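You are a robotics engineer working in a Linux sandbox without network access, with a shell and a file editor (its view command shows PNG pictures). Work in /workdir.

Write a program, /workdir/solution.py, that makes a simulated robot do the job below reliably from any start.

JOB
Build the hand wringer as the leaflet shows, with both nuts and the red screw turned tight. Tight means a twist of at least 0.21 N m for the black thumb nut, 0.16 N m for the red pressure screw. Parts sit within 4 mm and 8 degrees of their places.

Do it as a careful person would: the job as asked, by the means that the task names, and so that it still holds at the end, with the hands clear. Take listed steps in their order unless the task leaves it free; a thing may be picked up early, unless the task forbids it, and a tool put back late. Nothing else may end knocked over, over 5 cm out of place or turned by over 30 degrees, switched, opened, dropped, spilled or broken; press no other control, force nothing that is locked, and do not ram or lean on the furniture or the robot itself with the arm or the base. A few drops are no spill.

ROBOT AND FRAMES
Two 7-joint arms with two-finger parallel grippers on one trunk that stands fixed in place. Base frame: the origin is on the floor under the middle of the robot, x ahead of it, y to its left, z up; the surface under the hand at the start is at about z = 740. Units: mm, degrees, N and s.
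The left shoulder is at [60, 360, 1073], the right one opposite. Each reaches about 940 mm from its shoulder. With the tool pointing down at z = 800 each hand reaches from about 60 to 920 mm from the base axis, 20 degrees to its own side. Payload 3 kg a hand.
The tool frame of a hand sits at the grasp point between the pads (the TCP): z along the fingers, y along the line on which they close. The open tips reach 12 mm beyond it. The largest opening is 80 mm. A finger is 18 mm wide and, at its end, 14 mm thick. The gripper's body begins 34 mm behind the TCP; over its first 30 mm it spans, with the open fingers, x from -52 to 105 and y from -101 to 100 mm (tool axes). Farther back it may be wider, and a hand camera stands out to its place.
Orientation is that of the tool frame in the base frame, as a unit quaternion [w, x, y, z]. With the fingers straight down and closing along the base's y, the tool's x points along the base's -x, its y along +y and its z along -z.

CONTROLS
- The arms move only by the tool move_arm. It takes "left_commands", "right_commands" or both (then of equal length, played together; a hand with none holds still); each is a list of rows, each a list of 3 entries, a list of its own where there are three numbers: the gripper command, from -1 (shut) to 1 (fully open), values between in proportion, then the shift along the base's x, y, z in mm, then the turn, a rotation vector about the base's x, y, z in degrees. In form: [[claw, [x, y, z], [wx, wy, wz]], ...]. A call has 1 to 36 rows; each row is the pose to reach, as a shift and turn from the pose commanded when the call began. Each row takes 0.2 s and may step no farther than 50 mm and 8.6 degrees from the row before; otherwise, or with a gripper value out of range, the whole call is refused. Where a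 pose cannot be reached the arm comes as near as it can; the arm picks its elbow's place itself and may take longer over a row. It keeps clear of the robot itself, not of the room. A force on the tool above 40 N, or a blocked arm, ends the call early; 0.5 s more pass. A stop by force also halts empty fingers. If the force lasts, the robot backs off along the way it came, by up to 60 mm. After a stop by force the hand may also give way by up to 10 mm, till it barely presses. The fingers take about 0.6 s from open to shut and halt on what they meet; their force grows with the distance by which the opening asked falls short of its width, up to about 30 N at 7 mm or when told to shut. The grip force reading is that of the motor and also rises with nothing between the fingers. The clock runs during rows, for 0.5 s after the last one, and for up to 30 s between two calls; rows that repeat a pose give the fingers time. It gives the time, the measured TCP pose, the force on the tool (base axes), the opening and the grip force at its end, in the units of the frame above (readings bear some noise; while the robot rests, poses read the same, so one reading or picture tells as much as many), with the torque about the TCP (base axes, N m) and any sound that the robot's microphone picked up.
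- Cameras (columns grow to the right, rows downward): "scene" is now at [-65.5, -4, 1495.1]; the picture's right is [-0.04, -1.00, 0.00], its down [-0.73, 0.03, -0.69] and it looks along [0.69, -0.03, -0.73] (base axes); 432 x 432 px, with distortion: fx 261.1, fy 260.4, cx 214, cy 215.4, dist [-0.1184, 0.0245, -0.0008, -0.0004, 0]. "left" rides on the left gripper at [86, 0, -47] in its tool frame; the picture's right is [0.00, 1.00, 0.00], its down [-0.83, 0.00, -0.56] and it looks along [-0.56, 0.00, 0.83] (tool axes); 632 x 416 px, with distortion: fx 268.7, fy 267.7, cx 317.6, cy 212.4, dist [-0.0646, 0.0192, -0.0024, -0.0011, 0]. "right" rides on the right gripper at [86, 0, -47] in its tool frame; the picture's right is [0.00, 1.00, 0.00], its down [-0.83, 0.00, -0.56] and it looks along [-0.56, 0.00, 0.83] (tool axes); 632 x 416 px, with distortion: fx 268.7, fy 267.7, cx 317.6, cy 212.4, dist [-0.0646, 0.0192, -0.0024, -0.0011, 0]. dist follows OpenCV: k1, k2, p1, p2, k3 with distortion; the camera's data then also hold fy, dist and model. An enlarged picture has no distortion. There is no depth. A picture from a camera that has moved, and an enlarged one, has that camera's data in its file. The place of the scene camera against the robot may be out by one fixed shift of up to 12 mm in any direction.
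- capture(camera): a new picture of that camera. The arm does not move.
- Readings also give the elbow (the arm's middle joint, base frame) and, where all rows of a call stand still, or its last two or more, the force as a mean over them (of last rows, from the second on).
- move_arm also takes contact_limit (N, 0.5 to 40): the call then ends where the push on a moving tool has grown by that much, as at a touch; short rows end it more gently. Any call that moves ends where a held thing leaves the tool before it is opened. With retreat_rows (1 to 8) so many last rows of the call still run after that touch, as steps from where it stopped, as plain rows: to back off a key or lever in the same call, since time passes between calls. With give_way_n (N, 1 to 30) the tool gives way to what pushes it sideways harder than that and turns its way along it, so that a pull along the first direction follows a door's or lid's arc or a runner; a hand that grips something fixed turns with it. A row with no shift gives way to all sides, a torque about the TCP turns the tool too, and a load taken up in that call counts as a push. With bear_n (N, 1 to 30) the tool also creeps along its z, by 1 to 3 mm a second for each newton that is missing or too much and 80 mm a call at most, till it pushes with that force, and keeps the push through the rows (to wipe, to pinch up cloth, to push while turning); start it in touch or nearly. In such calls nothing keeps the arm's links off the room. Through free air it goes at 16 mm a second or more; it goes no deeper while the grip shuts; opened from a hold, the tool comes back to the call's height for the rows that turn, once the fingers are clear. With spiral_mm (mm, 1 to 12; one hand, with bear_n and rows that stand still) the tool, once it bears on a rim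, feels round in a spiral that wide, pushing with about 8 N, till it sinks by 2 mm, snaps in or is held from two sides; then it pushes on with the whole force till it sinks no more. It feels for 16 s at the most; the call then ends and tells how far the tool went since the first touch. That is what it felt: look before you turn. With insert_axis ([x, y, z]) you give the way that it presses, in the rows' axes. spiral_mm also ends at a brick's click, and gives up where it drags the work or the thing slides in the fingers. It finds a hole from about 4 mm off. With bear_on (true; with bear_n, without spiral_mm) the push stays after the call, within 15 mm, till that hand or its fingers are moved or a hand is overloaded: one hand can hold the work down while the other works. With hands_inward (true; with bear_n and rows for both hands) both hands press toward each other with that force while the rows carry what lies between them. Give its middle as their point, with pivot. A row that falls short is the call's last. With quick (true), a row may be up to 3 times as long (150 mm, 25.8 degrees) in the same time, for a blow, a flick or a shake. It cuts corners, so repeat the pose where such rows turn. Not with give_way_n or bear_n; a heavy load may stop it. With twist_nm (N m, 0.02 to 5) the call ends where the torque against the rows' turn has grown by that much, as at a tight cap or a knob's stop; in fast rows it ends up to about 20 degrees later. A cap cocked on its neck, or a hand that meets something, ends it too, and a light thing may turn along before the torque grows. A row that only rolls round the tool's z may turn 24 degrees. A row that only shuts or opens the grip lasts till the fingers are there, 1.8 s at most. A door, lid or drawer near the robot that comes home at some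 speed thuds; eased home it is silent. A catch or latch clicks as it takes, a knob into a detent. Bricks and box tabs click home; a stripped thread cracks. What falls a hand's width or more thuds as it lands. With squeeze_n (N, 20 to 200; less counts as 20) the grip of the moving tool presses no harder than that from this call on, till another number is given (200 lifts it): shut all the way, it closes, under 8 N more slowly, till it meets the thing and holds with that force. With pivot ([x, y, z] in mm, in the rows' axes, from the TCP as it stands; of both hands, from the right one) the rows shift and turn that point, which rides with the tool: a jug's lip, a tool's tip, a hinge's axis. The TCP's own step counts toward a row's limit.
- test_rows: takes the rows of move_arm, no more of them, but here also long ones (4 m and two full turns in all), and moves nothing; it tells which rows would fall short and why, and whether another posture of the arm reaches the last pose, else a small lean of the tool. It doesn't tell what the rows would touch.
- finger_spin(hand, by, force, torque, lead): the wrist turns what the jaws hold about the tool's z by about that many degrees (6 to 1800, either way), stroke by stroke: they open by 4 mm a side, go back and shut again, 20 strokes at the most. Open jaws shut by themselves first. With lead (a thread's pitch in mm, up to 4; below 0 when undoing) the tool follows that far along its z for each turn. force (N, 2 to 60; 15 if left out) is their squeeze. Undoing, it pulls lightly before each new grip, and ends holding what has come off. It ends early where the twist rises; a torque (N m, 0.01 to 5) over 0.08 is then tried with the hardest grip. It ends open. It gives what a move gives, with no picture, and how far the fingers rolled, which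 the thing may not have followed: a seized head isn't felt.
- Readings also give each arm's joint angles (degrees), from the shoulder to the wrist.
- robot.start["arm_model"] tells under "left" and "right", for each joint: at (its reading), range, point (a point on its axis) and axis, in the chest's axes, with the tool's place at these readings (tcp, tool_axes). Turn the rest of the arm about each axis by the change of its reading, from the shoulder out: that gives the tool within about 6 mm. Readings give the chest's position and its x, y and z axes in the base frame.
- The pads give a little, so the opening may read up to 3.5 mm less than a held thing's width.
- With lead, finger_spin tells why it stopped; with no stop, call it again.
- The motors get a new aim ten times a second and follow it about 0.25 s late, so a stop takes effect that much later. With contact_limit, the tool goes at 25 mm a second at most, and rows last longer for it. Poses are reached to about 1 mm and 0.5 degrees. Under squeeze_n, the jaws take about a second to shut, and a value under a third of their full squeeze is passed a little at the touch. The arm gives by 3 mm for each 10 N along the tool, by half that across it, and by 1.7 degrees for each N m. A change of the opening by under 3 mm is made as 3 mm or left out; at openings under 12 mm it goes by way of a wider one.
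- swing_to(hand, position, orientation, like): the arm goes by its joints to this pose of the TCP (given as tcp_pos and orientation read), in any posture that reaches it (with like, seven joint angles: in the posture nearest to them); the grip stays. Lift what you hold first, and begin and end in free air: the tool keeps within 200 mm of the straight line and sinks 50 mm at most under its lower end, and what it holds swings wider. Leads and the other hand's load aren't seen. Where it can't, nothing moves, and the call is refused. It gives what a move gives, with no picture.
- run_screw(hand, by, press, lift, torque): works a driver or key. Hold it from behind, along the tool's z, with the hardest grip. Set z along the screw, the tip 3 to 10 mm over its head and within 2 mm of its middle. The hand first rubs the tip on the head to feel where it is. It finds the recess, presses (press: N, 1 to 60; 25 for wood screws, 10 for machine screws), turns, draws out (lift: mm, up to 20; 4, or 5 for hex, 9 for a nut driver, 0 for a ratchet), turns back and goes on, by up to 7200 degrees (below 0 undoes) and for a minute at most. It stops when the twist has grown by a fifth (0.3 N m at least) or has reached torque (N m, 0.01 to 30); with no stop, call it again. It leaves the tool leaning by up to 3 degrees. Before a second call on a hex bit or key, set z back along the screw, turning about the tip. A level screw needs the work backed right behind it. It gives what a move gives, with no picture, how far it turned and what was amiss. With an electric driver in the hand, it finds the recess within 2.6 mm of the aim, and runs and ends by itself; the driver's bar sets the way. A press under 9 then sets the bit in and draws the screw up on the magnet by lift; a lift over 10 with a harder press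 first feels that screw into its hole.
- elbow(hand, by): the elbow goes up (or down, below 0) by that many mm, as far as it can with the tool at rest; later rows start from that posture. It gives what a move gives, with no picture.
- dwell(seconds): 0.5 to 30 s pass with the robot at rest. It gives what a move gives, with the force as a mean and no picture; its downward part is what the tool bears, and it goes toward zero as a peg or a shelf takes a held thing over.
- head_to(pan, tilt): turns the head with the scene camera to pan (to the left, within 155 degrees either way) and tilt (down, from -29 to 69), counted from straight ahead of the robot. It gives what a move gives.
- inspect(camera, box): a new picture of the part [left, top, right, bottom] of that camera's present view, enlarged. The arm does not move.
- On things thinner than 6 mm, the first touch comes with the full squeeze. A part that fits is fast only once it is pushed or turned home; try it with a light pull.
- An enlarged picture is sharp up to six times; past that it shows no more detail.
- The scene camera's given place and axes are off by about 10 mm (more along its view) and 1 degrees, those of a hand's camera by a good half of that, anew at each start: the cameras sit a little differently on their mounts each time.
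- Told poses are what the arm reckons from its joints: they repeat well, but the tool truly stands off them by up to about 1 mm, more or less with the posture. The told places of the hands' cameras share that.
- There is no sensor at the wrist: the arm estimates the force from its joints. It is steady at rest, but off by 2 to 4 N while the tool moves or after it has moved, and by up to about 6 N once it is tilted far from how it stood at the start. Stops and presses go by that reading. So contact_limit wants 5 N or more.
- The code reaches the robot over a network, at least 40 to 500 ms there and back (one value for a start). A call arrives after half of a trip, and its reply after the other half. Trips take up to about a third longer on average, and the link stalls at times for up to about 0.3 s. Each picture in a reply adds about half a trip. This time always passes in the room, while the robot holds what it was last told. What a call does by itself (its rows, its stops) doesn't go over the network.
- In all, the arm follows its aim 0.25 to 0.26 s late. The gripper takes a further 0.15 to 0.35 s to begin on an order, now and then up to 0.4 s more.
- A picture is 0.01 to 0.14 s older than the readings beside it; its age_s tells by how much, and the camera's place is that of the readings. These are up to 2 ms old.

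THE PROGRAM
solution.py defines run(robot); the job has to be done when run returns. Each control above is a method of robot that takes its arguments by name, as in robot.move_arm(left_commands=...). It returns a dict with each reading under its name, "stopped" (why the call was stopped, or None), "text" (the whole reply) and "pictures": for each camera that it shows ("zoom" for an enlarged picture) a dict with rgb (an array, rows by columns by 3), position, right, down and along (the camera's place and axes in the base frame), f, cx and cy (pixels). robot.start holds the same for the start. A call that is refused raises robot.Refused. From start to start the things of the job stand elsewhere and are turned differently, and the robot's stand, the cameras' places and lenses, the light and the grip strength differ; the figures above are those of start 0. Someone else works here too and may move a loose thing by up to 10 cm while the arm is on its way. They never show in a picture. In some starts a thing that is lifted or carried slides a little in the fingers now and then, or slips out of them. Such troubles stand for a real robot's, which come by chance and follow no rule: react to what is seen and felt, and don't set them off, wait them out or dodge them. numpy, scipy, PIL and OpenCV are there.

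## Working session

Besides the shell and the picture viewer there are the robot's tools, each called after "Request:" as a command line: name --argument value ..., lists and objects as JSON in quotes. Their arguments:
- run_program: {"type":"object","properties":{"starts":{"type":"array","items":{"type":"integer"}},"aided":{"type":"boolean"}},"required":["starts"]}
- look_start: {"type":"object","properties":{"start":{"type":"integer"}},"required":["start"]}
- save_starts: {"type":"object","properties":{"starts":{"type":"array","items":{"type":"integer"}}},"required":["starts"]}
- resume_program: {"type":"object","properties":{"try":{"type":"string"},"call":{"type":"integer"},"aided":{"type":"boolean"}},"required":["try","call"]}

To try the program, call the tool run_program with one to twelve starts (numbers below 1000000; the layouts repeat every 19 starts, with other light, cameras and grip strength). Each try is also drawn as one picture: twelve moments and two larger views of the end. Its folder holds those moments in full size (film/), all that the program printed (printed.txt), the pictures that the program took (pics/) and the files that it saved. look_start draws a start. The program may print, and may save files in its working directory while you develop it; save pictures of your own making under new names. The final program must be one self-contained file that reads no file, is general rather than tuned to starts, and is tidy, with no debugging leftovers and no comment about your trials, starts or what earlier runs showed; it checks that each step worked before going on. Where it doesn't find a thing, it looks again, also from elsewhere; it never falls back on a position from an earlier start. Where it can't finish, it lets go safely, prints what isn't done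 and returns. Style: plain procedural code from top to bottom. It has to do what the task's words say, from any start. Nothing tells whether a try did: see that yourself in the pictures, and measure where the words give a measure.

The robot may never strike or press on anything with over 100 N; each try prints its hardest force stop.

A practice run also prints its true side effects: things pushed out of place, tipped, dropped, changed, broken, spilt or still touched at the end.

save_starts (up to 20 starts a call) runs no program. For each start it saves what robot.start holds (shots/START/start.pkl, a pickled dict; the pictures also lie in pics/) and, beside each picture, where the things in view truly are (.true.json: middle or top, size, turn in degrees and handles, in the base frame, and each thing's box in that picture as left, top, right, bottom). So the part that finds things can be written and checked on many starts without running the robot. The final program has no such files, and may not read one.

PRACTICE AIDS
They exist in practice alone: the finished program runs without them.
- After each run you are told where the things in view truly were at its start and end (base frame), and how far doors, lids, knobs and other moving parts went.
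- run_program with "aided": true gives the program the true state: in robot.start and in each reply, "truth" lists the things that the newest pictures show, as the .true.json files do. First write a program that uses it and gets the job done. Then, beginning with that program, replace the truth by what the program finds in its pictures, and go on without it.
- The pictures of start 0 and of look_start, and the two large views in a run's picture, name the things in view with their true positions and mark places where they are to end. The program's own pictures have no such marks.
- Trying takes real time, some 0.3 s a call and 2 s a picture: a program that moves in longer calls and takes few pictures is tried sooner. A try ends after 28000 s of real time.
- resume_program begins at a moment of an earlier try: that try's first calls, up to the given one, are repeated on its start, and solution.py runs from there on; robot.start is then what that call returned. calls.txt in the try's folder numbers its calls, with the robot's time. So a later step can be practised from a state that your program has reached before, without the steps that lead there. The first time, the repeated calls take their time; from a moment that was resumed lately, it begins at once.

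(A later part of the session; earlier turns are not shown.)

Request:
run_program --starts '[0,1,3,5,6,8,9,10,14,15,16,18]'

```text
start 0: the program ran to its end; ended at 62 s after 37 calls; force stops 0; side effects: none; picture: runs/015_start0/film.png
truly, at the start (base frame, mm): drip gutter middle [425.0, -435.0, 761.0], turned 0.0 degrees; crank roller middle [344.0, -22.0, 765.0], turned -90.0 degrees; plain roller middle [425.0, 226.0, 770.0], turned 0.0 degrees; bearing block middle [602.0, 416.0, 764.0], turned 47.0 degrees; red spring middle [600.0, 280.0, 761.0], turned -90.0 degrees; apron board middle [420.0, 315.0, 759.0], turned 0.0 degrees; bearing block middle [600.0, 340.0, 764.0], turned -90.0 degrees; red spring middle [600.0, 225.0, 761.0], turned -90.0 degrees; apron board middle [420.0, 397.0, 759.0], turned 0.0 degrees; black pressure beam middle [425.0, -260.0, 761.0], turned 0.0 degrees; green top bar middle [425.0, -342.0, 766.0], turned 0.0 degrees; black thumb nut middle [602.0, -244.0, 756.0], turned 22.0 degrees; black thumb nut middle [600.0, -340.0, 756.0], turned -90.0 degrees; red pressure screw middle [595.0, -430.0, 784.0], turned -90.0 degrees; screw holder middle [595.0, -430.0, 769.0], turned -90.0 degrees; wringer leaflet middle [812.0, -352.0, 873.0], turned -90.0 degrees
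truly, at the end (base frame, mm): drip gutter middle [425.0, -435.0, 761.0], turned 0.0 degrees; crank roller middle [344.0, -22.0, 765.0], turned -90.0 degrees; plain roller middle [425.0, 226.0, 770.0], turned 0.0 degrees; bearing block middle [602.0, 416.0, 764.0], turned 47.0 degrees; red spring middle [600.0, 280.0, 761.0], turned -90.0 degrees; apron board middle [420.0, 315.0, 759.0], turned 0.0 degrees; bearing block middle [600.0, 340.0, 764.0], turned -90.0 degrees; red spring middle [600.0, 225.0, 761.0], turned -90.0 degrees; apron board middle [420.0, 397.0, 759.0], turned 0.0 degrees; black pressure beam middle [425.0, -260.0, 761.0], turned 0.0 degrees; green top bar middle [425.0, -342.0, 766.0], turned 0.0 degrees; black thumb nut middle [602.0, -244.0, 756.0], turned 22.0 degrees; black thumb nut middle [600.0, -340.0, 756.0], turned -90.0 degrees; red pressure screw middle [595.0, -430.0, 784.0], turned -90.0 degrees; screw holder middle [595.0, -430.0, 769.0], turned -90.0 degrees

start 1: the program ran to its end; ended at 64 s after 37 calls; force stops 0; side effects: none; picture: runs/015_start1/film.png
truly, at the start (base frame, mm): drip gutter middle [425.0, -435.0, 761.0], turned 0.0 degrees; crank roller middle [344.0, -22.0, 765.0], turned -90.0 degrees; plain roller middle [425.0, 226.0, 770.0], turned 0.0 degrees; bearing block middle [650.0, 445.0, 758.0], turned 3.0 degrees; red spring middle [600.0, 280.0, 761.0], turned -90.0 degrees; apron board middle [420.0, 315.0, 759.0], turned 0.0 degrees; bearing block middle [600.0, 340.0, 764.0], turned -90.0 degrees; red spring middle [600.0, 225.0, 761.0], turned -90.0 degrees; apron board middle [420.0, 397.0, 759.0], turned 0.0 degrees; black pressure beam middle [425.0, -260.0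, 761.0], turned 0.0 degrees; green top bar middle [425.0, -342.0, 766.0], turned 0.0 degrees; black thumb nut middle [600.0, -280.0, 756.0], turned -90.0 degrees; black thumb nut middle [611.0, -211.0, 756.0], turned -98.0 degrees; red pressure screw middle [595.0, -430.0, 784.0], turned -90.0 degrees; wringer frame middle [515.0, 0.0, 860.0], turned -90.0 degrees; wringer leaflet middle [781.0, -371.0, 873.0], turned -85.0 degrees
truly, at the end (base frame, mm): drip gutter middle [425.0, -435.0, 761.0], turned 0.0 degrees; crank roller middle [344.0, -22.0, 765.0], turned -90.0 degrees; plain roller middle [425.0, 226.0, 770.0], turned 0.0 degrees; bearing block middle [650.0, 445.0, 758.0], turned 3.0 degrees; red spring middle [600.0, 280.0, 761.0], turned -90.0 degrees; apron board middle [420.0, 315.0, 759.0], turned 0.0 degrees; bearing block middle [600.0, 340.0, 764.0], turned -90.0 degrees; red spring middle [600.0, 225.0, 761.0], turned -90.0 degrees; apron board middle [420.0, 397.0, 759.0], turned 0.0 degrees; black pressure beam middle [425.0, -260.0, 761.0], turned 0.0 degrees; green top bar middle [425.0, -342.0, 766.0], turned 0.0 degrees; black thumb nut middle [600.0, -280.0, 756.0], turned -90.0 degrees; black thumb nut middle [611.0, -211.0, 756.0], turned -98.0 degrees; red pressure screw middle [595.0, -430.0, 784.0], turned -90.0 degrees; screw holder middle [595.0, -430.0, 769.0], turned -90.0 degrees

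start 3: the program ran to its end; ended at 68 s after 37 calls; force stops 0; side effects: none; picture: runs/015_start3/film.png
truly, at the start (base frame, mm): drip gutter middle [525.0, -435.0, 761.0], turned 0.0 degrees; crank roller middle [444.0, -22.0, 765.0], turned -90.0 degrees; plain roller middle [525.0, 226.0, 770.0], turned 0.0 degrees; bearing block middle [700.0, 400.0, 764.0], turned -90.0 degrees; red spring middle [700.0, 280.0, 761.0], turned -90.0 degrees; apron board middle [520.0, 315.0, 759.0], turned 0.0 degrees; bearing block middle [700.0, 340.0, 764.0], turned -90.0 degrees; red spring middle [700.0, 225.0, 761.0], turned -90.0 degrees; apron board middle [520.0, 397.0, 759.0], turned 0.0 degrees; black pressure beam middle [525.0, -260.0, 761.0], turned 0.0 degrees; green top bar middle [525.0, -342.0, 766.0], turned 0.0 degrees; black thumb nut middle [702.0, -206.0, 756.0], turned -15.0 degrees; black thumb nut middle [700.0, -340.0, 756.0], turned -90.0 degrees; red pressure screw middle [695.0, -430.0, 784.0], turned -90.0 degrees; screw holder middle [695.0, -430.0, 769.0], turned -90.0 degrees; wringer frame middle [615.0, 0.0, 860.0], turned -90.0 degrees
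truly, at the end (base frame, mm): drip gutter middle [525.0, -435.0, 761.0], turned 0.0 degrees; crank roller middle [444.0, -22.0, 765.0], turned -90.0 degrees; plain roller middle [525.0, 226.0, 770.0], turned 0.0 degrees; bearing block middle [700.0, 400.0, 764.0], turned -90.0 degrees; red spring middle [700.0, 280.0, 761.0], turned -90.0 degrees; apron board middle [520.0, 315.0, 759.0], turned 0.0 degrees; bearing block middle [700.0, 340.0, 764.0], turned -90.0 degrees; red spring middle [700.0, 225.0, 761.0], turned -90.0 degrees; apron board middle [520.0, 397.0, 759.0], turned 0.0 degrees; black pressure beam middle [525.0, -260.0, 761.0], turned 0.0 degrees; green top bar middle [525.0, -342.0, 766.0], turned 0.0 degrees; black thumb nut middle [702.0, -206.0, 756.0], turned -15.0 degrees; black thumb nut middle [700.0, -340.0, 756.0], turned -90.0 degrees; red pressure screw middle [695.0, -430.0, 784.0], turned -90.0 degrees; screw holder middle [695.0, -430.0, 769.0], turned -90.0 degrees

start 5: the program ran to its end; ended at 67 s after 37 calls; force stops 0; side effects: none; picture: runs/015_start5/film.png
truly, at the start (base frame, mm): drip gutter middle [425.0, -435.0, 761.0], turned 0.0 degrees; crank roller middle [344.0, -22.0, 765.0], turned -90.0 degrees; plain roller middle [425.0, 226.0, 770.0], turned 0.0 degrees; bearing block middle [600.0, 400.0, 764.0], turned -90.0 degrees; red spring middle [600.0, 280.0, 761.0], turned -90.0 degrees; apron board middle [420.0, 315.0, 759.0], turned 0.0 degrees; bearing block middle [600.0, 340.0, 764.0], turned -90.0 degrees; red spring middle [600.0, 225.0, 761.0], turned -90.0 degrees; apron board middle [420.0, 397.0, 759.0], turned 0.0 degrees; black pressure beam middle [425.0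, -260.0, 761.0], turned 0.0 degrees; green top bar middle [425.0, -342.0, 766.0], turned 0.0 degrees; black thumb nut middle [598.0, -246.0, 756.0], turned 92.0 degrees; black thumb nut middle [600.0, -340.0, 756.0], turned -90.0 degrees; red pressure screw middle [582.0, -486.0, 775.0], turned -175.0 degrees; screw holder middle [595.0, -430.0, 769.0], turned -90.0 degrees; wringer leaflet middle [808.0, -367.0, 873.0], turned -94.0 degrees
truly, at the end (base frame, mm): drip gutter middle [425.0, -435.0, 761.0], turned 0.0 degrees; crank roller middle [344.0, -22.0, 765.0], turned -90.0 degrees; plain roller middle [425.0, 226.0, 770.0], turned 0.0 degrees; bearing block middle [600.0, 400.0, 764.0], turned -90.0 degrees; red spring middle [600.0, 280.0, 761.0], turned -90.0 degrees; apron board middle [420.0, 315.0, 759.0], turned 0.0 degrees; bearing block middle [600.0, 340.0, 764.0], turned -90.0 degrees; red spring middle [600.0, 225.0, 761.0], turned -90.0 degrees; apron board middle [420.0, 397.0, 759.0], turned 0.0 degrees; black pressure beam middle [425.0, -260.0, 761.0], turned 0.0 degrees; green top bar middle [425.0, -342.0, 766.0], turned 0.0 degrees; black thumb nut middle [598.0, -246.0, 756.0], turned 92.0 degrees; black thumb nut middle [600.0, -340.0, 756.0], turned -90.0 degrees; red pressure screw middle [582.0, -486.0, 775.0], turned -175.0 degrees; screw holder middle [595.0, -430.0, 769.0], turned -90.0 degrees

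start 6: the program ran to its end; ended at 69 s after 37 calls; force stops 0; side effects: none; picture: runs/015_start6/film.png
truly, at the start (base frame, mm): drip gutter middle [525.0, -435.0, 761.0], turned 0.0 degrees; crank roller middle [444.0, -22.0, 765.0], turned -90.0 degrees; plain roller middle [525.0, 226.0, 770.0], turned 0.0 degrees; bearing block middle [727.0, 428.0, 764.0], turned 92.0 degrees; red spring middle [700.0, 280.0, 761.0], turned -90.0 degrees; apron board middle [520.0, 315.0, 759.0], turned 0.0 degrees; bearing block middle [700.0, 340.0, 764.0], turned -90.0 degrees; red spring middle [700.0, 225.0, 761.0], turned -90.0 degrees; apron board middle [520.0, 397.0, 759.0], turned 0.0 degrees; black pressure beam middle [525.0, -260.0, 761.0], turned 0.0 degrees; green top bar middle [525.0, -342.0, 766.0], turned 0.0 degrees; black thumb nut middle [695.0, -259.0, 756.0], turned 88.0 degrees; black thumb nut middle [705.0, -370.0, 756.0], turned -14.0 degrees; red pressure screw middle [674.0, -492.0, 769.0], turned -106.0 degrees; wringer frame middle [615.0, 0.0, 860.0], turned -90.0 degrees; blue work board middle [550.0, -20.0, 747.0], turned -90.0 degrees
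truly, at the end (base frame, mm): drip gutter middle [525.0, -435.0, 761.0], turned 0.0 degrees; crank roller middle [444.0, -22.0, 765.0], turned -90.0 degrees; plain roller middle [525.0, 226.0, 770.0], turned 0.0 degrees; bearing block middle [727.0, 428.0, 764.0], turned 92.0 degrees; red spring middle [700.0, 280.0, 761.0], turned -90.0 degrees; apron board middle [520.0, 315.0, 759.0], turned 0.0 degrees; bearing block middle [700.0, 340.0, 764.0], turned -90.0 degrees; red spring middle [700.0, 225.0, 761.0], turned -90.0 degrees; apron board middle [520.0, 397.0, 759.0], turned 0.0 degrees; black pressure beam middle [525.0, -260.0, 761.0], turned 0.0 degrees; green top bar middle [525.0, -342.0, 766.0], turned 0.0 degrees; black thumb nut middle [695.0, -259.0, 756.0], turned 88.0 degrees; black thumb nut middle [705.0, -370.0, 756.0], turned -14.0 degrees; red pressure screw middle [674.0, -492.0, 769.0], turned -106.0 degrees; screw holder middle [695.0, -430.0, 769.0], turned -90.0 degrees

start 8: the program ran to its end; ended at 73 s after 37 calls; force stops 0; side effects: none; picture: runs/015_start8/film.png
truly, at the start (base frame, mm): drip gutter middle [425.0, -335.0, 761.0], turned 0.0 degrees; crank roller middle [344.0, 78.0, 765.0], turned -90.0 degrees; plain roller middle [425.0, 326.0, 770.0], turned 0.0 degrees; bearing block middle [614.0, 530.0, 764.0], turned 88.0 degrees; red spring middle [600.0, 380.0, 761.0], turned -90.0 degrees; apron board middle [420.0, 415.0, 759.0], turned 0.0 degrees; bearing block middle [600.0, 440.0, 764.0], turned -90.0 degrees; red spring middle [600.0, 325.0, 761.0], turned -90.0 degrees; apron board middle [420.0, 497.0, 759.0], turned 0.0 degrees; black pressure beam middle [425.0, -160.0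, 761.0], turned 0.0 degrees; green top bar middle [425.0, -242.0, 766.0], turned 0.0 degrees; black thumb nut middle [600.0, -180.0, 756.0], turned -90.0 degrees; black thumb nut middle [600.0, -240.0, 756.0], turned -90.0 degrees; red pressure screw middle [587.0, -388.0, 769.0], turned -65.0 degrees; wringer leaflet middle [783.0, -207.0, 873.0], turned -80.0 degrees; screw holder middle [595.0, -330.0, 769.0], turned -90.0 degrees
truly, at the end (base frame, mm): drip gutter middle [425.0, -335.0, 761.0], turned 0.0 degrees; crank roller middle [344.0, 78.0, 765.0], turned -90.0 degrees; plain roller middle [425.0, 326.0, 770.0], turned 0.0 degrees; bearing block middle [614.0, 530.0, 764.0], turned 88.0 degrees; red spring middle [600.0, 380.0, 761.0], turned -90.0 degrees; apron board middle [420.0, 415.0, 759.0], turned 0.0 degrees; bearing block middle [600.0, 440.0, 764.0], turned -90.0 degrees; red spring middle [600.0, 325.0, 761.0], turned -90.0 degrees; apron board middle [420.0, 497.0, 759.0], turned 0.0 degrees; black pressure beam middle [425.0, -160.0, 761.0], turned 0.0 degrees; green top bar middle [425.0, -242.0, 766.0], turned 0.0 degrees; black thumb nut middle [600.0, -180.0, 756.0], turned -90.0 degrees; black thumb nut middle [600.0, -240.0, 756.0], turned -90.0 degrees; red pressure screw middle [587.0, -388.0, 769.0], turned -65.0 degrees; screw holder middle [595.0, -330.0, 769.0], turned -90.0 degrees

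start 9: the program ran to its end; ended at 64 s after 37 calls; force stops 0; side effects: none; picture: runs/015_start9/film.png
truly, at the start (base frame, mm): drip gutter middle [475.0, -385.0, 761.0], turned 0.0 degrees; crank roller middle [394.0, 28.0, 765.0], turned -90.0 degrees; plain roller middle [475.0, 276.0, 770.0], turned 0.0 degrees; bearing block middle [650.0, 450.0, 764.0], turned -90.0 degrees; red spring middle [623.0, 536.0, 750.0], turned -4.0 degrees; apron board middle [470.0, 365.0, 759.0], turned 0.0 degrees; bearing block middle [650.0, 390.0, 764.0], turned -90.0 degrees; red spring middle [650.0, 275.0, 761.0], turned -90.0 degrees; apron board middle [470.0, 447.0, 759.0], turned 0.0 degrees; black pressure beam middle [475.0, -210.0, 761.0], turned 0.0 degrees; green top bar middle [475.0, -292.0, 766.0], turned 0.0 degrees; black thumb nut middle [659.0, -156.0, 756.0], turned 89.0 degrees; black thumb nut middle [650.0, -290.0, 756.0], turned -90.0 degrees; red pressure screw middle [645.0, -380.0, 784.0], turned -90.0 degrees; wringer frame middle [565.0, 50.0, 860.0], turned -90.0 degrees; screw holder middle [645.0, -380.0, 769.0], turned -90.0 degrees
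truly, at the end (base frame, mm): drip gutter middle [475.0, -385.0, 761.0], turned 0.0 degrees; crank roller middle [394.0, 28.0, 765.0], turned -90.0 degrees; plain roller middle [475.0, 276.0, 770.0], turned 0.0 degrees; bearing block middle [650.0, 450.0, 764.0], turned -90.0 degrees; red spring middle [623.0, 536.0, 750.0], turned -4.0 degrees; apron board middle [470.0, 365.0, 759.0], turned 0.0 degrees; bearing block middle [650.0, 390.0, 764.0], turned -90.0 degrees; red spring middle [650.0, 275.0, 761.0], turned -90.0 degrees; apron board middle [470.0, 447.0, 759.0], turned 0.0 degrees; black pressure beam middle [475.0, -210.0, 761.0], turned 0.0 degrees; green top bar middle [475.0, -292.0, 766.0], turned 0.0 degrees; black thumb nut middle [659.0, -156.0, 756.0], turned 89.0 degrees; black thumb nut middle [650.0, -290.0, 756.0], turned -90.0 degrees; red pressure screw middle [645.0, -380.0, 784.0], turned -90.0 degrees; screw holder middle [645.0, -380.0, 769.0], turned -90.0 degrees

start 10: the program ran to its end; ended at 72 s after 37 calls; force stops 0; side effects: none; picture: runs/015_start10/film.png
truly, at the start (base frame, mm): drip gutter middle [475.0, -485.0, 761.0], turned 0.0 degrees; crank roller middle [394.0, -72.0, 765.0], turned -90.0 degrees; plain roller middle [475.0, 176.0, 770.0], turned 0.0 degrees; bearing block middle [653.0, 375.0, 764.0], turned -77.0 degrees; red spring middle [650.0, 230.0, 761.0], turned -90.0 degrees; apron board middle [470.0, 265.0, 759.0], turned 0.0 degrees; bearing block middle [650.0, 290.0, 764.0], turned -90.0 degrees; red spring middle [650.0, 175.0, 761.0], turned -90.0 degrees; apron board middle [470.0, 347.0, 759.0], turned 0.0 degrees; black pressure beam middle [422.0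, -307.0, 761.0], turned 174.0 degrees; green top bar middle [475.0, -392.0, 766.0], turned 0.0 degrees; black thumb nut middle [657.0, -392.0, 756.0], turned -34.0 degrees; black thumb nut middle [655.0, -283.0, 756.0], turned 93.0 degrees; red pressure screw middle [645.0, -480.0, 784.0], turned -90.0 degrees; screw holder middle [645.0, -480.0, 769.0], turned -90.0 degrees; wringer frame middle [565.0, -50.0, 860.0], turned -90.0 degrees
truly, at the end (base frame, mm): drip gutter middle [475.0, -485.0, 761.0], turned 0.0 degrees; crank roller middle [394.0, -72.0, 765.0], turned -90.0 degrees; plain roller middle [475.0, 176.0, 770.0], turned 0.0 degrees; bearing block middle [653.0, 375.0, 764.0], turned -77.0 degrees; red spring middle [650.0, 230.0, 761.0], turned -90.0 degrees; apron board middle [470.0, 265.0, 759.0], turned 0.0 degrees; bearing block middle [650.0, 290.0, 764.0], turned -90.0 degrees; red spring middle [650.0, 175.0, 761.0], turned -90.0 degrees; apron board middle [470.0, 347.0, 759.0], turned 0.0 degrees; black pressure beam middle [422.0, -307.0, 761.0], turned 174.0 degrees; green top bar middle [475.0, -392.0, 766.0], turned 0.0 degrees; black thumb nut middle [657.0, -392.0, 756.0], turned -34.0 degrees; black thumb nut middle [655.0, -283.0, 756.0], turned 93.0 degrees; red pressure screw middle [645.0, -480.0, 784.0], turned -90.0 degrees; screw holder middle [645.0, -480.0, 769.0], turned -90.0 degrees

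start 14: the program ran to its end; ended at 68 s after 37 calls; force stops 0; side effects: none; picture: runs/015_start14/film.png
truly, at the start (base frame, mm): drip gutter middle [525.0, -435.0, 761.0], turned 0.0 degrees; crank roller middle [444.0, -22.0, 765.0], turned -90.0 degrees; plain roller middle [525.0, 226.0, 770.0], turned 0.0 degrees; bearing block middle [751.0, 443.0, 758.0], turned 169.0 degrees; red spring middle [690.0, 419.0, 761.0], turned 163.0 degrees; apron board middle [520.0, 315.0, 759.0], turned 0.0 degrees; bearing block middle [700.0, 340.0, 764.0], turned -90.0 degrees; red spring middle [700.0, 225.0, 761.0], turned -90.0 degrees; apron board middle [520.0, 397.0, 759.0], turned 0.0 degrees; black pressure beam middle [480.0, -254.0, 761.0], turned -178.0 degrees; green top bar middle [525.0, -342.0, 766.0], turned 0.0 degrees; black thumb nut middle [700.0, -280.0, 756.0], turned -90.0 degrees; black thumb nut middle [700.0, -340.0, 756.0], turned -90.0 degrees; red pressure screw middle [670.0, -539.0, 753.0], turned -8.0 degrees; wringer frame middle [615.0, 0.0, 860.0], turned -90.0 degrees; screw holder middle [695.0, -430.0, 769.0], turned -90.0 degrees
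truly, at the end (base frame, mm): drip gutter middle [525.0, -435.0, 761.0], turned 0.0 degrees; crank roller middle [444.0, -22.0, 765.0], turned -90.0 degrees; plain roller middle [525.0, 226.0, 770.0], turned 0.0 degrees; bearing block middle [751.0, 443.0, 758.0], turned 169.0 degrees; red spring middle [690.0, 419.0, 761.0], turned 163.0 degrees; apron board middle [520.0, 315.0, 759.0], turned 0.0 degrees; bearing block middle [700.0, 340.0, 764.0], turned -90.0 degrees; red spring middle [700.0, 225.0, 761.0], turned -90.0 degrees; apron board middle [520.0, 397.0, 759.0], turned 0.0 degrees; black pressure beam middle [480.0, -254.0, 761.0], turned -178.0 degrees; green top bar middle [525.0, -342.0, 766.0], turned 0.0 degrees; black thumb nut middle [700.0, -280.0, 756.0], turned -90.0 degrees; black thumb nut middle [700.0, -340.0, 756.0], turned -90.0 degrees; red pressure screw middle [670.0, -539.0, 753.0], turned -8.0 degrees; screw holder middle [695.0, -430.0, 769.0], turned -90.0 degrees

start 15: the program ran to its end; ended at 76 s after 37 calls; force stops 0; side effects: none; picture: runs/015_start15/film.png
truly, at the start (base frame, mm): drip gutter middle [425.0, -435.0, 761.0], turned 0.0 degrees; crank roller middle [344.0, -22.0, 765.0], turned -90.0 degrees; plain roller middle [425.0, 226.0, 770.0], turned 0.0 degrees; bearing block middle [600.0, 400.0, 764.0], turned -90.0 degrees; red spring middle [600.0, 280.0, 761.0], turned -90.0 degrees; apron board middle [420.0, 315.0, 759.0], turned 0.0 degrees; bearing block middle [600.0, 340.0, 764.0], turned -90.0 degrees; red spring middle [600.0, 225.0, 761.0], turned -90.0 degrees; apron board middle [420.0, 397.0, 759.0], turned 0.0 degrees; black pressure beam middle [403.0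, -270.0, 761.0], turned 180.0 degrees; green top bar middle [425.0, -342.0, 766.0], turned 0.0 degrees; black thumb nut middle [543.0, -208.0, 756.0], turned 131.0 degrees; black thumb nut middle [600.0, -340.0, 756.0], turned -90.0 degrees; red pressure screw middle [581.0, -482.0, 775.0], turned 4.0 degrees; wringer frame middle [515.0, 0.0, 860.0], turned -90.0 degrees; wringer leaflet middle [798.0, -260.0, 873.0], turned -89.0 degrees
truly, at the end (base frame, mm): drip gutter middle [425.0, -435.0, 761.0], turned 0.0 degrees; crank roller middle [344.0, -22.0, 765.0], turned -90.0 degrees; plain roller middle [425.0, 226.0, 770.0], turned 0.0 degrees; bearing block middle [600.0, 400.0, 764.0], turned -90.0 degrees; red spring middle [600.0, 280.0, 761.0], turned -90.0 degrees; apron board middle [420.0, 315.0, 759.0], turned 0.0 degrees; bearing block middle [600.0, 340.0, 764.0], turned -90.0 degrees; red spring middle [600.0, 225.0, 761.0], turned -90.0 degrees; apron board middle [420.0, 397.0, 759.0], turned 0.0 degrees; black pressure beam middle [403.0, -270.0, 761.0], turned 180.0 degrees; green top bar middle [425.0, -342.0, 766.0], turned 0.0 degrees; black thumb nut middle [543.0, -208.0, 756.0], turned 131.0 degrees; black thumb nut middle [600.0, -340.0, 756.0], turned -90.0 degrees; red pressure screw middle [581.0, -482.0, 775.0], turned 4.0 degrees; screw holder middle [595.0, -430.0, 769.0], turned -90.0 degrees

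start 16: the program ran to its end; ended at 67 s after 37 calls; force stops 0; side effects: none; picture: runs/015_start16/film.png
truly, at the start (base frame, mm): drip gutter middle [425.0, -435.0, 761.0], turned 0.0 degrees; crank roller middle [344.0, -22.0, 765.0], turned -90.0 degrees; plain roller middle [425.0, 226.0, 770.0], turned 0.0 degrees; bearing block middle [600.0, 400.0, 764.0], turned -90.0 degrees; red spring middle [600.0, 280.0, 761.0], turned -90.0 degrees; apron board middle [420.0, 315.0, 759.0], turned 0.0 degrees; bearing block middle [600.0, 340.0, 764.0], turned -90.0 degrees; red spring middle [600.0, 225.0, 761.0], turned -90.0 degrees; apron board middle [420.0, 397.0, 759.0], turned 0.0 degrees; black pressure beam middle [425.0, -260.0, 761.0], turned 0.0 degrees; green top bar middle [425.0, -342.0, 766.0], turned 0.0 degrees; black thumb nut middle [599.0, -291.0, 756.0], turned -105.0 degrees; black thumb nut middle [600.0, -340.0, 756.0], turned -90.0 degrees; red pressure screw middle [582.0, -461.0, 769.0], turned 83.0 degrees; wringer frame middle [515.0, 0.0, 860.0], turned -90.0 degrees; screw holder middle [595.0, -430.0, 769.0], turned -90.0 degrees
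truly, at the end (base frame, mm): drip gutter middle [425.0, -435.0, 761.0], turned 0.0 degrees; crank roller middle [344.0, -22.0, 765.0], turned -90.0 degrees; plain roller middle [425.0, 226.0, 770.0], turned 0.0 degrees; bearing block middle [600.0, 400.0, 764.0], turned -90.0 degrees; red spring middle [600.0, 280.0, 761.0], turned -90.0 degrees; apron board middle [420.0, 315.0, 759.0], turned 0.0 degrees; bearing block middle [600.0, 340.0, 764.0], turned -90.0 degrees; red spring middle [600.0, 225.0, 761.0], turned -90.0 degrees; apron board middle [420.0, 397.0, 759.0], turned 0.0 degrees; black pressure beam middle [425.0, -260.0, 761.0], turned 0.0 degrees; green top bar middle [425.0, -342.0, 766.0], turned 0.0 degrees; black thumb nut middle [599.0, -291.0, 756.0], turned -105.0 degrees; black thumb nut middle [600.0, -340.0, 756.0], turned -90.0 degrees; red pressure screw middle [582.0, -461.0, 769.0], turned 83.0 degrees; screw holder middle [595.0, -430.0, 769.0], turned -90.0 degrees

start 18: the program ran to its end; ended at 67 s after 37 calls; force stops 0; side effects: none; picture: runs/015_start18/film.png
truly, at the start (base frame, mm): drip gutter middle [475.0, -385.0, 761.0], turned 0.0 degrees; crank roller middle [394.0, 28.0, 765.0], turned -90.0 degrees; plain roller middle [475.0, 276.0, 770.0], turned 0.0 degrees; bearing block middle [671.0, 468.0, 764.0], turned 43.0 degrees; red spring middle [650.0, 330.0, 761.0], turned -90.0 degrees; apron board middle [470.0, 365.0, 759.0], turned 0.0 degrees; bearing block middle [650.0, 390.0, 764.0], turned -90.0 degrees; red spring middle [650.0, 275.0, 761.0], turned -90.0 degrees; apron board middle [470.0, 447.0, 759.0], turned 0.0 degrees; black pressure beam middle [409.0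, -214.0, 761.0], turned 177.0 degrees; green top bar middle [475.0, -292.0, 766.0], turned 0.0 degrees; black thumb nut middle [650.0, -230.0, 756.0], turned -90.0 degrees; black thumb nut middle [648.0, -181.0, 756.0], turned -28.0 degrees; red pressure screw middle [639.0, -424.0, 773.0], turned 90.0 degrees; screw holder middle [645.0, -379.0, 769.0], turned -89.0 degrees; wringer leaflet middle [822.0, -331.0, 873.0], turned -98.0 degrees
truly, at the end (base frame, mm): drip gutter middle [475.0, -385.0, 761.0], turned 0.0 degrees; crank roller middle [394.0, 28.0, 765.0], turned -90.0 degrees; plain roller middle [475.0, 276.0, 770.0], turned 0.0 degrees; bearing block middle [671.0, 468.0, 764.0], turned 43.0 degrees; red spring middle [650.0, 330.0, 761.0], turned -90.0 degrees; apron board middle [470.0, 365.0, 759.0], turned 0.0 degrees; bearing block middle [650.0, 390.0, 764.0], turned -90.0 degrees; red spring middle [650.0, 275.0, 761.0], turned -90.0 degrees; apron board middle [470.0, 447.0, 759.0], turned 0.0 degrees; black pressure beam middle [409.0, -214.0, 761.0], turned 177.0 degrees; green top bar middle [475.0, -292.0, 766.0], turned 0.0 degrees; black thumb nut middle [650.0, -230.0, 756.0], turned -90.0 degrees; black thumb nut middle [648.0, -181.0, 756.0], turned -28.0 degrees; red pressure screw middle [639.0, -424.0, 773.0], turned 90.0 degrees; screw holder middle [645.0, -379.0, 769.0], turned -89.0 degrees
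```

```bash
cd /workdir; ls; wc -l src/*.py dev/*.py
```

```text
dev
mont.py
pics
runs
shots
solution.py
src
start0
  145 src/a_geometry.py
  107 src/b_models.py
  171 src/c_vision.py
   87 src/d_search.py
  202 src/e_motion.py
   59 src/f_parts.py
   86 src/g_survey.py
   49 dev/ba.py
   41 dev/base0.py
   45 dev/base1.py
   10 dev/e1.py
   22 dev/e2.py
   18 dev/e3.py
   16 dev/e4.py
   19 dev/e5.py
   25 dev/e6.py
   12 dev/e7.py
   44 dev/hook.py
   32 dev/lib.py
   17 dev/m1.py
    5 dev/m2.py
    7 dev/mk.py
   36 dev/sets.py
   14 dev/t1.py
   24 dev/t2.py
   42 dev/t3.py
    8 dev/t4.py
   15 dev/t5.py
   15 dev/t6.py
 1373 total
```

```bash
cd /workdir; cat src/a_geometry.py src/b_models.py
```

```text
"""Builds the hand wringer with two arms.

Every thing is modelled as a few convex solids and located by fitting its outline to pictures.
Each part is looked at, picked up, measured again over the frame, eased into its place and checked.
Units are mm and degrees; a pose is a 4 x 4 matrix.
"""
from itertools import product
from types import SimpleNamespace as Record

import cv2
import numpy as np
from scipy import fft, linalg, ndimage
from scipy.spatial import ConvexHull
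from scipy.spatial.transform import Rotation

# ---------------------------------------------------------------- poses

X, Y, Z = np.eye(3)
inverse = np.linalg.inv
norm = np.linalg.norm


def shift(x=0.0, y=0.0, z=0.0):
    pose = np.eye(4)
    pose[:3, 3] = x, y, z
    return pose


def turn(vector):
    pose = np.eye(4)
    pose[:3, :3] = cv2.Rodrigues(np.radians(np.asarray(vector, float)))[0]
    return pose


def twist(vector):
    return shift(*vector[:3]) @ turn(vector[3:])


def turn_vector(pose):
    return Rotation.from_matrix(pose[..., :3, :3]).as_rotvec(degrees=True)


def apply(pose, points):
    return np.asarray(points, float) @ pose[:3, :3].T + pose[:3, 3]


def unit(vectors):
    return vectors / (norm(vectors, axis=-1, keepdims=True) + 1e-12)


def dot(a, b):
    return (a * b).sum(-1)


def angle(a, b):
    return np.degrees(np.arccos(np.clip(dot(unit(a), unit(b)), -1, 1)))


def swing(a, b):
    """The smallest rotation vector that takes direction a to direction b."""
    return unit(np.cross(a, b)) * angle(a, b)


# ---------------------------------------------------------------- solids

GREEN, RED, WOOD, BRASS, WHITE, BLACK, STEEL, BLUE, HOLE, MIRROR, ROBOT, ROOM = range(12)


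def solid(corners, colour, bevel=0.0):
    """A convex solid: its corners, its face planes and points along its edges."""
    hull = ConvexHull(np.asarray(corners, float))
    normals, edges = hull.equations[:, :3], []
    for face, k in product(range(len(normals)), range(3)):
        other = hull.neighbors[face, k]
        if other > face and normals[face] @ normals[other] < 0.9999:
            a, b = hull.points[hull.simplices[face, [k - 1, k - 2]]]
            count = int(norm(b - a) / 1.5) + 1
            along = (np.arange(count)[:, None] + 0.5) / count
            shared = [*unit(b - a), *normals[face], *normals[other], norm(b - a) / count, bevel]
            edges.append(np.hstack([a + along * (b - a), np.tile(shared, (count, 1))]))
    return Record(corners=hull.points[hull.vertices], planes=np.unique(hull.equations.round(5), axis=0),
                  edges=np.vstack(edges), colour=colour)


def prism(outline, span, colour, bevel=0.0, axis='z'):
    """A convex outline in (x, y) drawn out along z, or one in (x, z) drawn out along y."""
    corners = np.array([(a, b, c) for a, b in outline for c in span], float)
    return solid(corners if axis == 'z' else corners[:, [0, 2, 1]], colour, bevel)


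def box(xs, ys, zs, colour, bevel=0.0):
    return solid(list(product(xs, ys, zs)), colour, bevel)


def circle(radius, a=0.0, b=0.0):
    count = 12 if radius < 8 else 20
    steps = np.arange(count) * 2 * np.pi / count
    return np.column_stack([np.cos(steps), np.sin(steps)]) * radius * (1 + 1.65 / count ** 2) + (a, b)


def rounded(half_x, half_y, radius):
    return np.vstack([circle(radius, a * (half_x - radius), b * (half_y - radius)) for a in (1, -1) for b in (1, -1)])


def shape(solids):
    corners = np.vstack([s.corners for s in solids])
    low, high = corners.min(0), corners.max(0)
    return Record(solids=solids, corners=corners, low=low, high=high, middle=(low + high) / 2,
                  planes=np.vstack([s.planes for s in solids]), colours=np.array([s.colour for s in solids]),
                  starts=np.cumsum([0] + [len(s.planes) for s in solids[:-1]]),
                  edges=np.vstack([s.edges for s in solids]),
                  edge_solid=np.repeat(np.arange(len(solids)), [len(s.edges) for s in solids]))


def middle(body):
    return apply(body.pose, body.shape.middle)


def corners(body):
    return apply(body.pose, body.shape.corners)


def cast(eye, rays, bodies):
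    """What each ray from the eye meets first: how far off, which body, which of its solids, what colour."""
    depth = np.full(len(rays), 1e4)
    owner, piece, colour = np.full(len(rays), -1), np.full(len(rays), -1), np.full(len(rays), ROOM)
    for number, body in enumerate(bodies):
        form, start = body.shape, (eye - body.pose[:3, 3]) @ body.pose[:3, :3]
        way = rays @ body.pose[:3, :3] + 1e-9
        low, high = (form.low - start) / way, (form.high - start) / way
        near = np.flatnonzero(np.minimum(low, high).max(1) < np.maximum(low, high).min(1))
        if len(near) == 0:
            continue
        slope = way[near] @ form.planes[:, :3].T + 1e-12
        reach = -(form.planes[:, :3] @ start + form.planes[:, 3]) / slope
        enter = np.maximum.reduceat(np.where(slope < 0, reach, -1e5), form.starts, axis=1)
        leave = np.minimum.reduceat(np.where(slope > 0, reach, 1e5), form.starts, axis=1)
        enter[(enter > leave) | (enter < 35)] = 1e5
        first = enter.min(1) < depth[near]
        hit = near[first]
        depth[hit], owner[hit], piece[hit] = enter.min(1)[first], number, enter.argmin(1)[first]
        colour[hit] = form.colours[piece[hit]]
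    return Record(depth=depth, owner=owner, piece=piece, colour=colour)


# ---------------------------------------------------------------- the kit
# The frame's origin lies under its middle on the board, with y along the rollers and the label towards -x.
# Each part is drawn the way it sits in the finished wringer.

BOARD_HEIGHT = 9


def frame_shape():
    solids = [prism(rounded(69.7, 144.7, 12), (4, 10.6), GREEN, 1.6), box((-64, -44), (-45, 45), (10.5, 10.8), WHITE)]
    for end in (1, -1):
        plate = (121.2 * end, 132.8 * end)
        solids += [prism([(-54, 10.6), (54, 10.6), (29.5, 50), (-29.5, 50)], plate, GREEN, 0.8, 'y'),
                   box((-29.4, 29.4), plate, (50, 72), GREEN, 0.8),
                   prism(circle(2.85, 22.3 * end, 127 * end), (195.2, 222), STEEL, 0.8)]
        for side in (1, -1):
            outlines = [[(14.9, 50), (29.6, 50), (29.6, 195.2), (17.5, 195.2), (14.9, 192.2)],
                        [(6.6, 72), (14.9, 72), (14.9, 125.3), (6.6, 121.2)],
                        [(29.6, 66.5), (79.7, 77.5), (79.7, 84.6), (29.6, 84.6)]]
            solids += [prism(np.multiply(outline, (side, 1)), plate, GREEN, 0.8, 'y') for outline in outlines]
            solids.append(prism(circle(3.7, 62 * side, 127 * end), (84.6, 98.6), STEEL, 1.2))
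    return shape(solids)


def board_shape():
    strips = [((-249, 119), (440, 448.5)), ((-249, 119), (-488.5, -480)), ((-150, -30), (242, 250)),
              ((-133, -125), (-45, 75)), *product([(-180, -170), (-20, -10)], [(285, 427), (-374, -234)])]
    return shape([box((-250, 120), (-490, 450), (-BOARD_HEIGHT, 0), BLUE)] + [box(xs, ys, (0, 6), WOOD) for xs, ys in strips])


def roller_shape(crank):
    solids = [prism(circle(21), (-98, 98), WHITE, 1, 'y'),
              prism(circle(5.7), (-151 if crank else -137, 137), STEEL, 0, 'y'),
              prism(circle(10), (136.2, 140.8), STEEL, 0.5, 'y'), prism(circle(10), (-140.8, -136.2), STEEL, 0.5, 'y')]
    if crank:
        solids += [prism(np.vstack([circle(8.5), circle(8, 0, -55)]), (-155.5, -150.6), GREEN, 0.3, 'y'),
                   prism(circle(8.8, 0, -55), (-214.6, -155.5), RED, 0.7, 'y')]
    return shape(solids)


def gutter_shape():
    return shape([prism(rounded(27.6, 104.2, 7), (22.5, 24), STEEL), prism(rounded(27, 103.6, 7), (0, 22.5), MIRROR)])


def apron_shape():
    holes = [prism(circle(5.3, 0, y), (0.5, 8.7), HOLE) for y in (127, -127)]
    return shape([prism(rounded(24.9, 139.7, 6), (0.6, 8.6), WOOD, 0.5)] + holes)


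def block_shape():
    ears = [box((12 * a, 20.7 * a), (6.6 * b, 10.9 * b), (0, 20), BRASS, 0.5) for a in (1, -1) for b in (1, -1)]
    return shape([box((-14, 14), (-6.7, 6.7), (0, 20), BRASS, 0.3), prism(circle(6.3), (20, 30), BRASS, 2.4)] + ears)


def spring_shape():
    return shape([prism(circle(10.6), (0.3, 23.7), RED, 0.8)])


def beam_shape():
    return shape([box((-21, 21), (-120, 120), (0, 13), BLACK, 0.4), box((-13.5, 13.5), (-138, 138), (0, 13), BLACK, 0.4)])


def bar_shape():
    holes = [prism(circle(4.3, 22.3 * end, 127 * end), (-0.1, 16.1), HOLE) for end in (1, -1)]
    return shape([prism(rounded(29.2, 142.5, 6), (0, 16), GREEN, 0.7), prism(circle(12), (16, 22), BRASS, 0.5)] + holes)


def nut_shape():
    return shape([prism(circle(13.7), (4.3, 15), BLACK, 0.3), prism(circle(7), (0, 4.3), BLACK),
                  prism(circle(3.3), (-0.1, 15.1), HOLE)])


def screw_shape():
    ends = [(13 * np.cos(a), 13 * np.sin(a)) for a in np.radians([0, 60, 120])]
    lobes = [prism(np.vstack([circle(7, a, b), circle(7, -a, -b)]), (47, 63), RED, 2) for a, b in ends]
    return shape(lobes + [prism(circle(16.8), (47, 63), RED, 2), prism(circle(3.9), (0, 47), STEEL, 1)])


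def holder_shape():
    return shape([prism(rounded(25, 25, 4), (0, 40), WOOD, 0.5), prism(circle(5.2), (39, 40.1), HOLE)])


# ---------------------------------------------------------------- the robot's hand, in its tool frame

def skin(form, spacing):
    """Points spread over the surface of a shape."""
    points = []
    for piece in form.solids:
        spans = zip(piece.corners.min(0), piece.corners.max(0))
        grid = np.array(list(product(*[np.linspace(a, b, int((b - a) / spacing) + 2) for a, b in spans])))
        depth = (grid @ piece.planes[:, :3].T + piece.planes[:, 3]).max(1)
        points += [piece.corners, piece.edges[:, :3], grid[(depth < 0.01) & (depth > -spacing)]]
    points = np.vstack(points)
    return points[np.unique((points / spacing).round(), axis=0, return_index=True)[1]]


FINGER = shape([box((-9, 9), (0, 14), (-6, 12), ROBOT),
                solid([*product((-9, 9), (6, 14), [-6]), *product((-10.5, 10.5), (15, 26), (-24, -34))], ROBOT)])
PALM = shape([solid([*product((-18, 18), (-101, 101), [-34]), *product((-21, 21), (-101, 101), [-100])], ROBOT),
              box((-52, -30), (-16, 16), (-80, -45), ROBOT), box((72, 108), (-17, 17), (-84, -46), ROBOT),
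              solid([*product([20], (-8, 8), (-88, -102)), *product([80], (-8, 8), (-62, -76))], ROBOT),
              prism(circle(46), (-265, -100), ROBOT), box((-35, 35), (-90, 90), (-140, -105), ROBOT)])
# The forearm is drawn from the wrist joint, with x towards the elbow and y towards the robot's middle.
FOREARM = shape([solid([(x, y, z) for x, z in circle(56) for y in (-55, 130)]
                       + [(x, y, z) for x, z in circle(58, 330) for y in (-60, 65)], ROBOT)])
FINGER_SKIN, PALM_SKIN, FOREARM_SKIN = skin(FINGER, 4), skin(PALM, 11), skin(FOREARM, 28)
```

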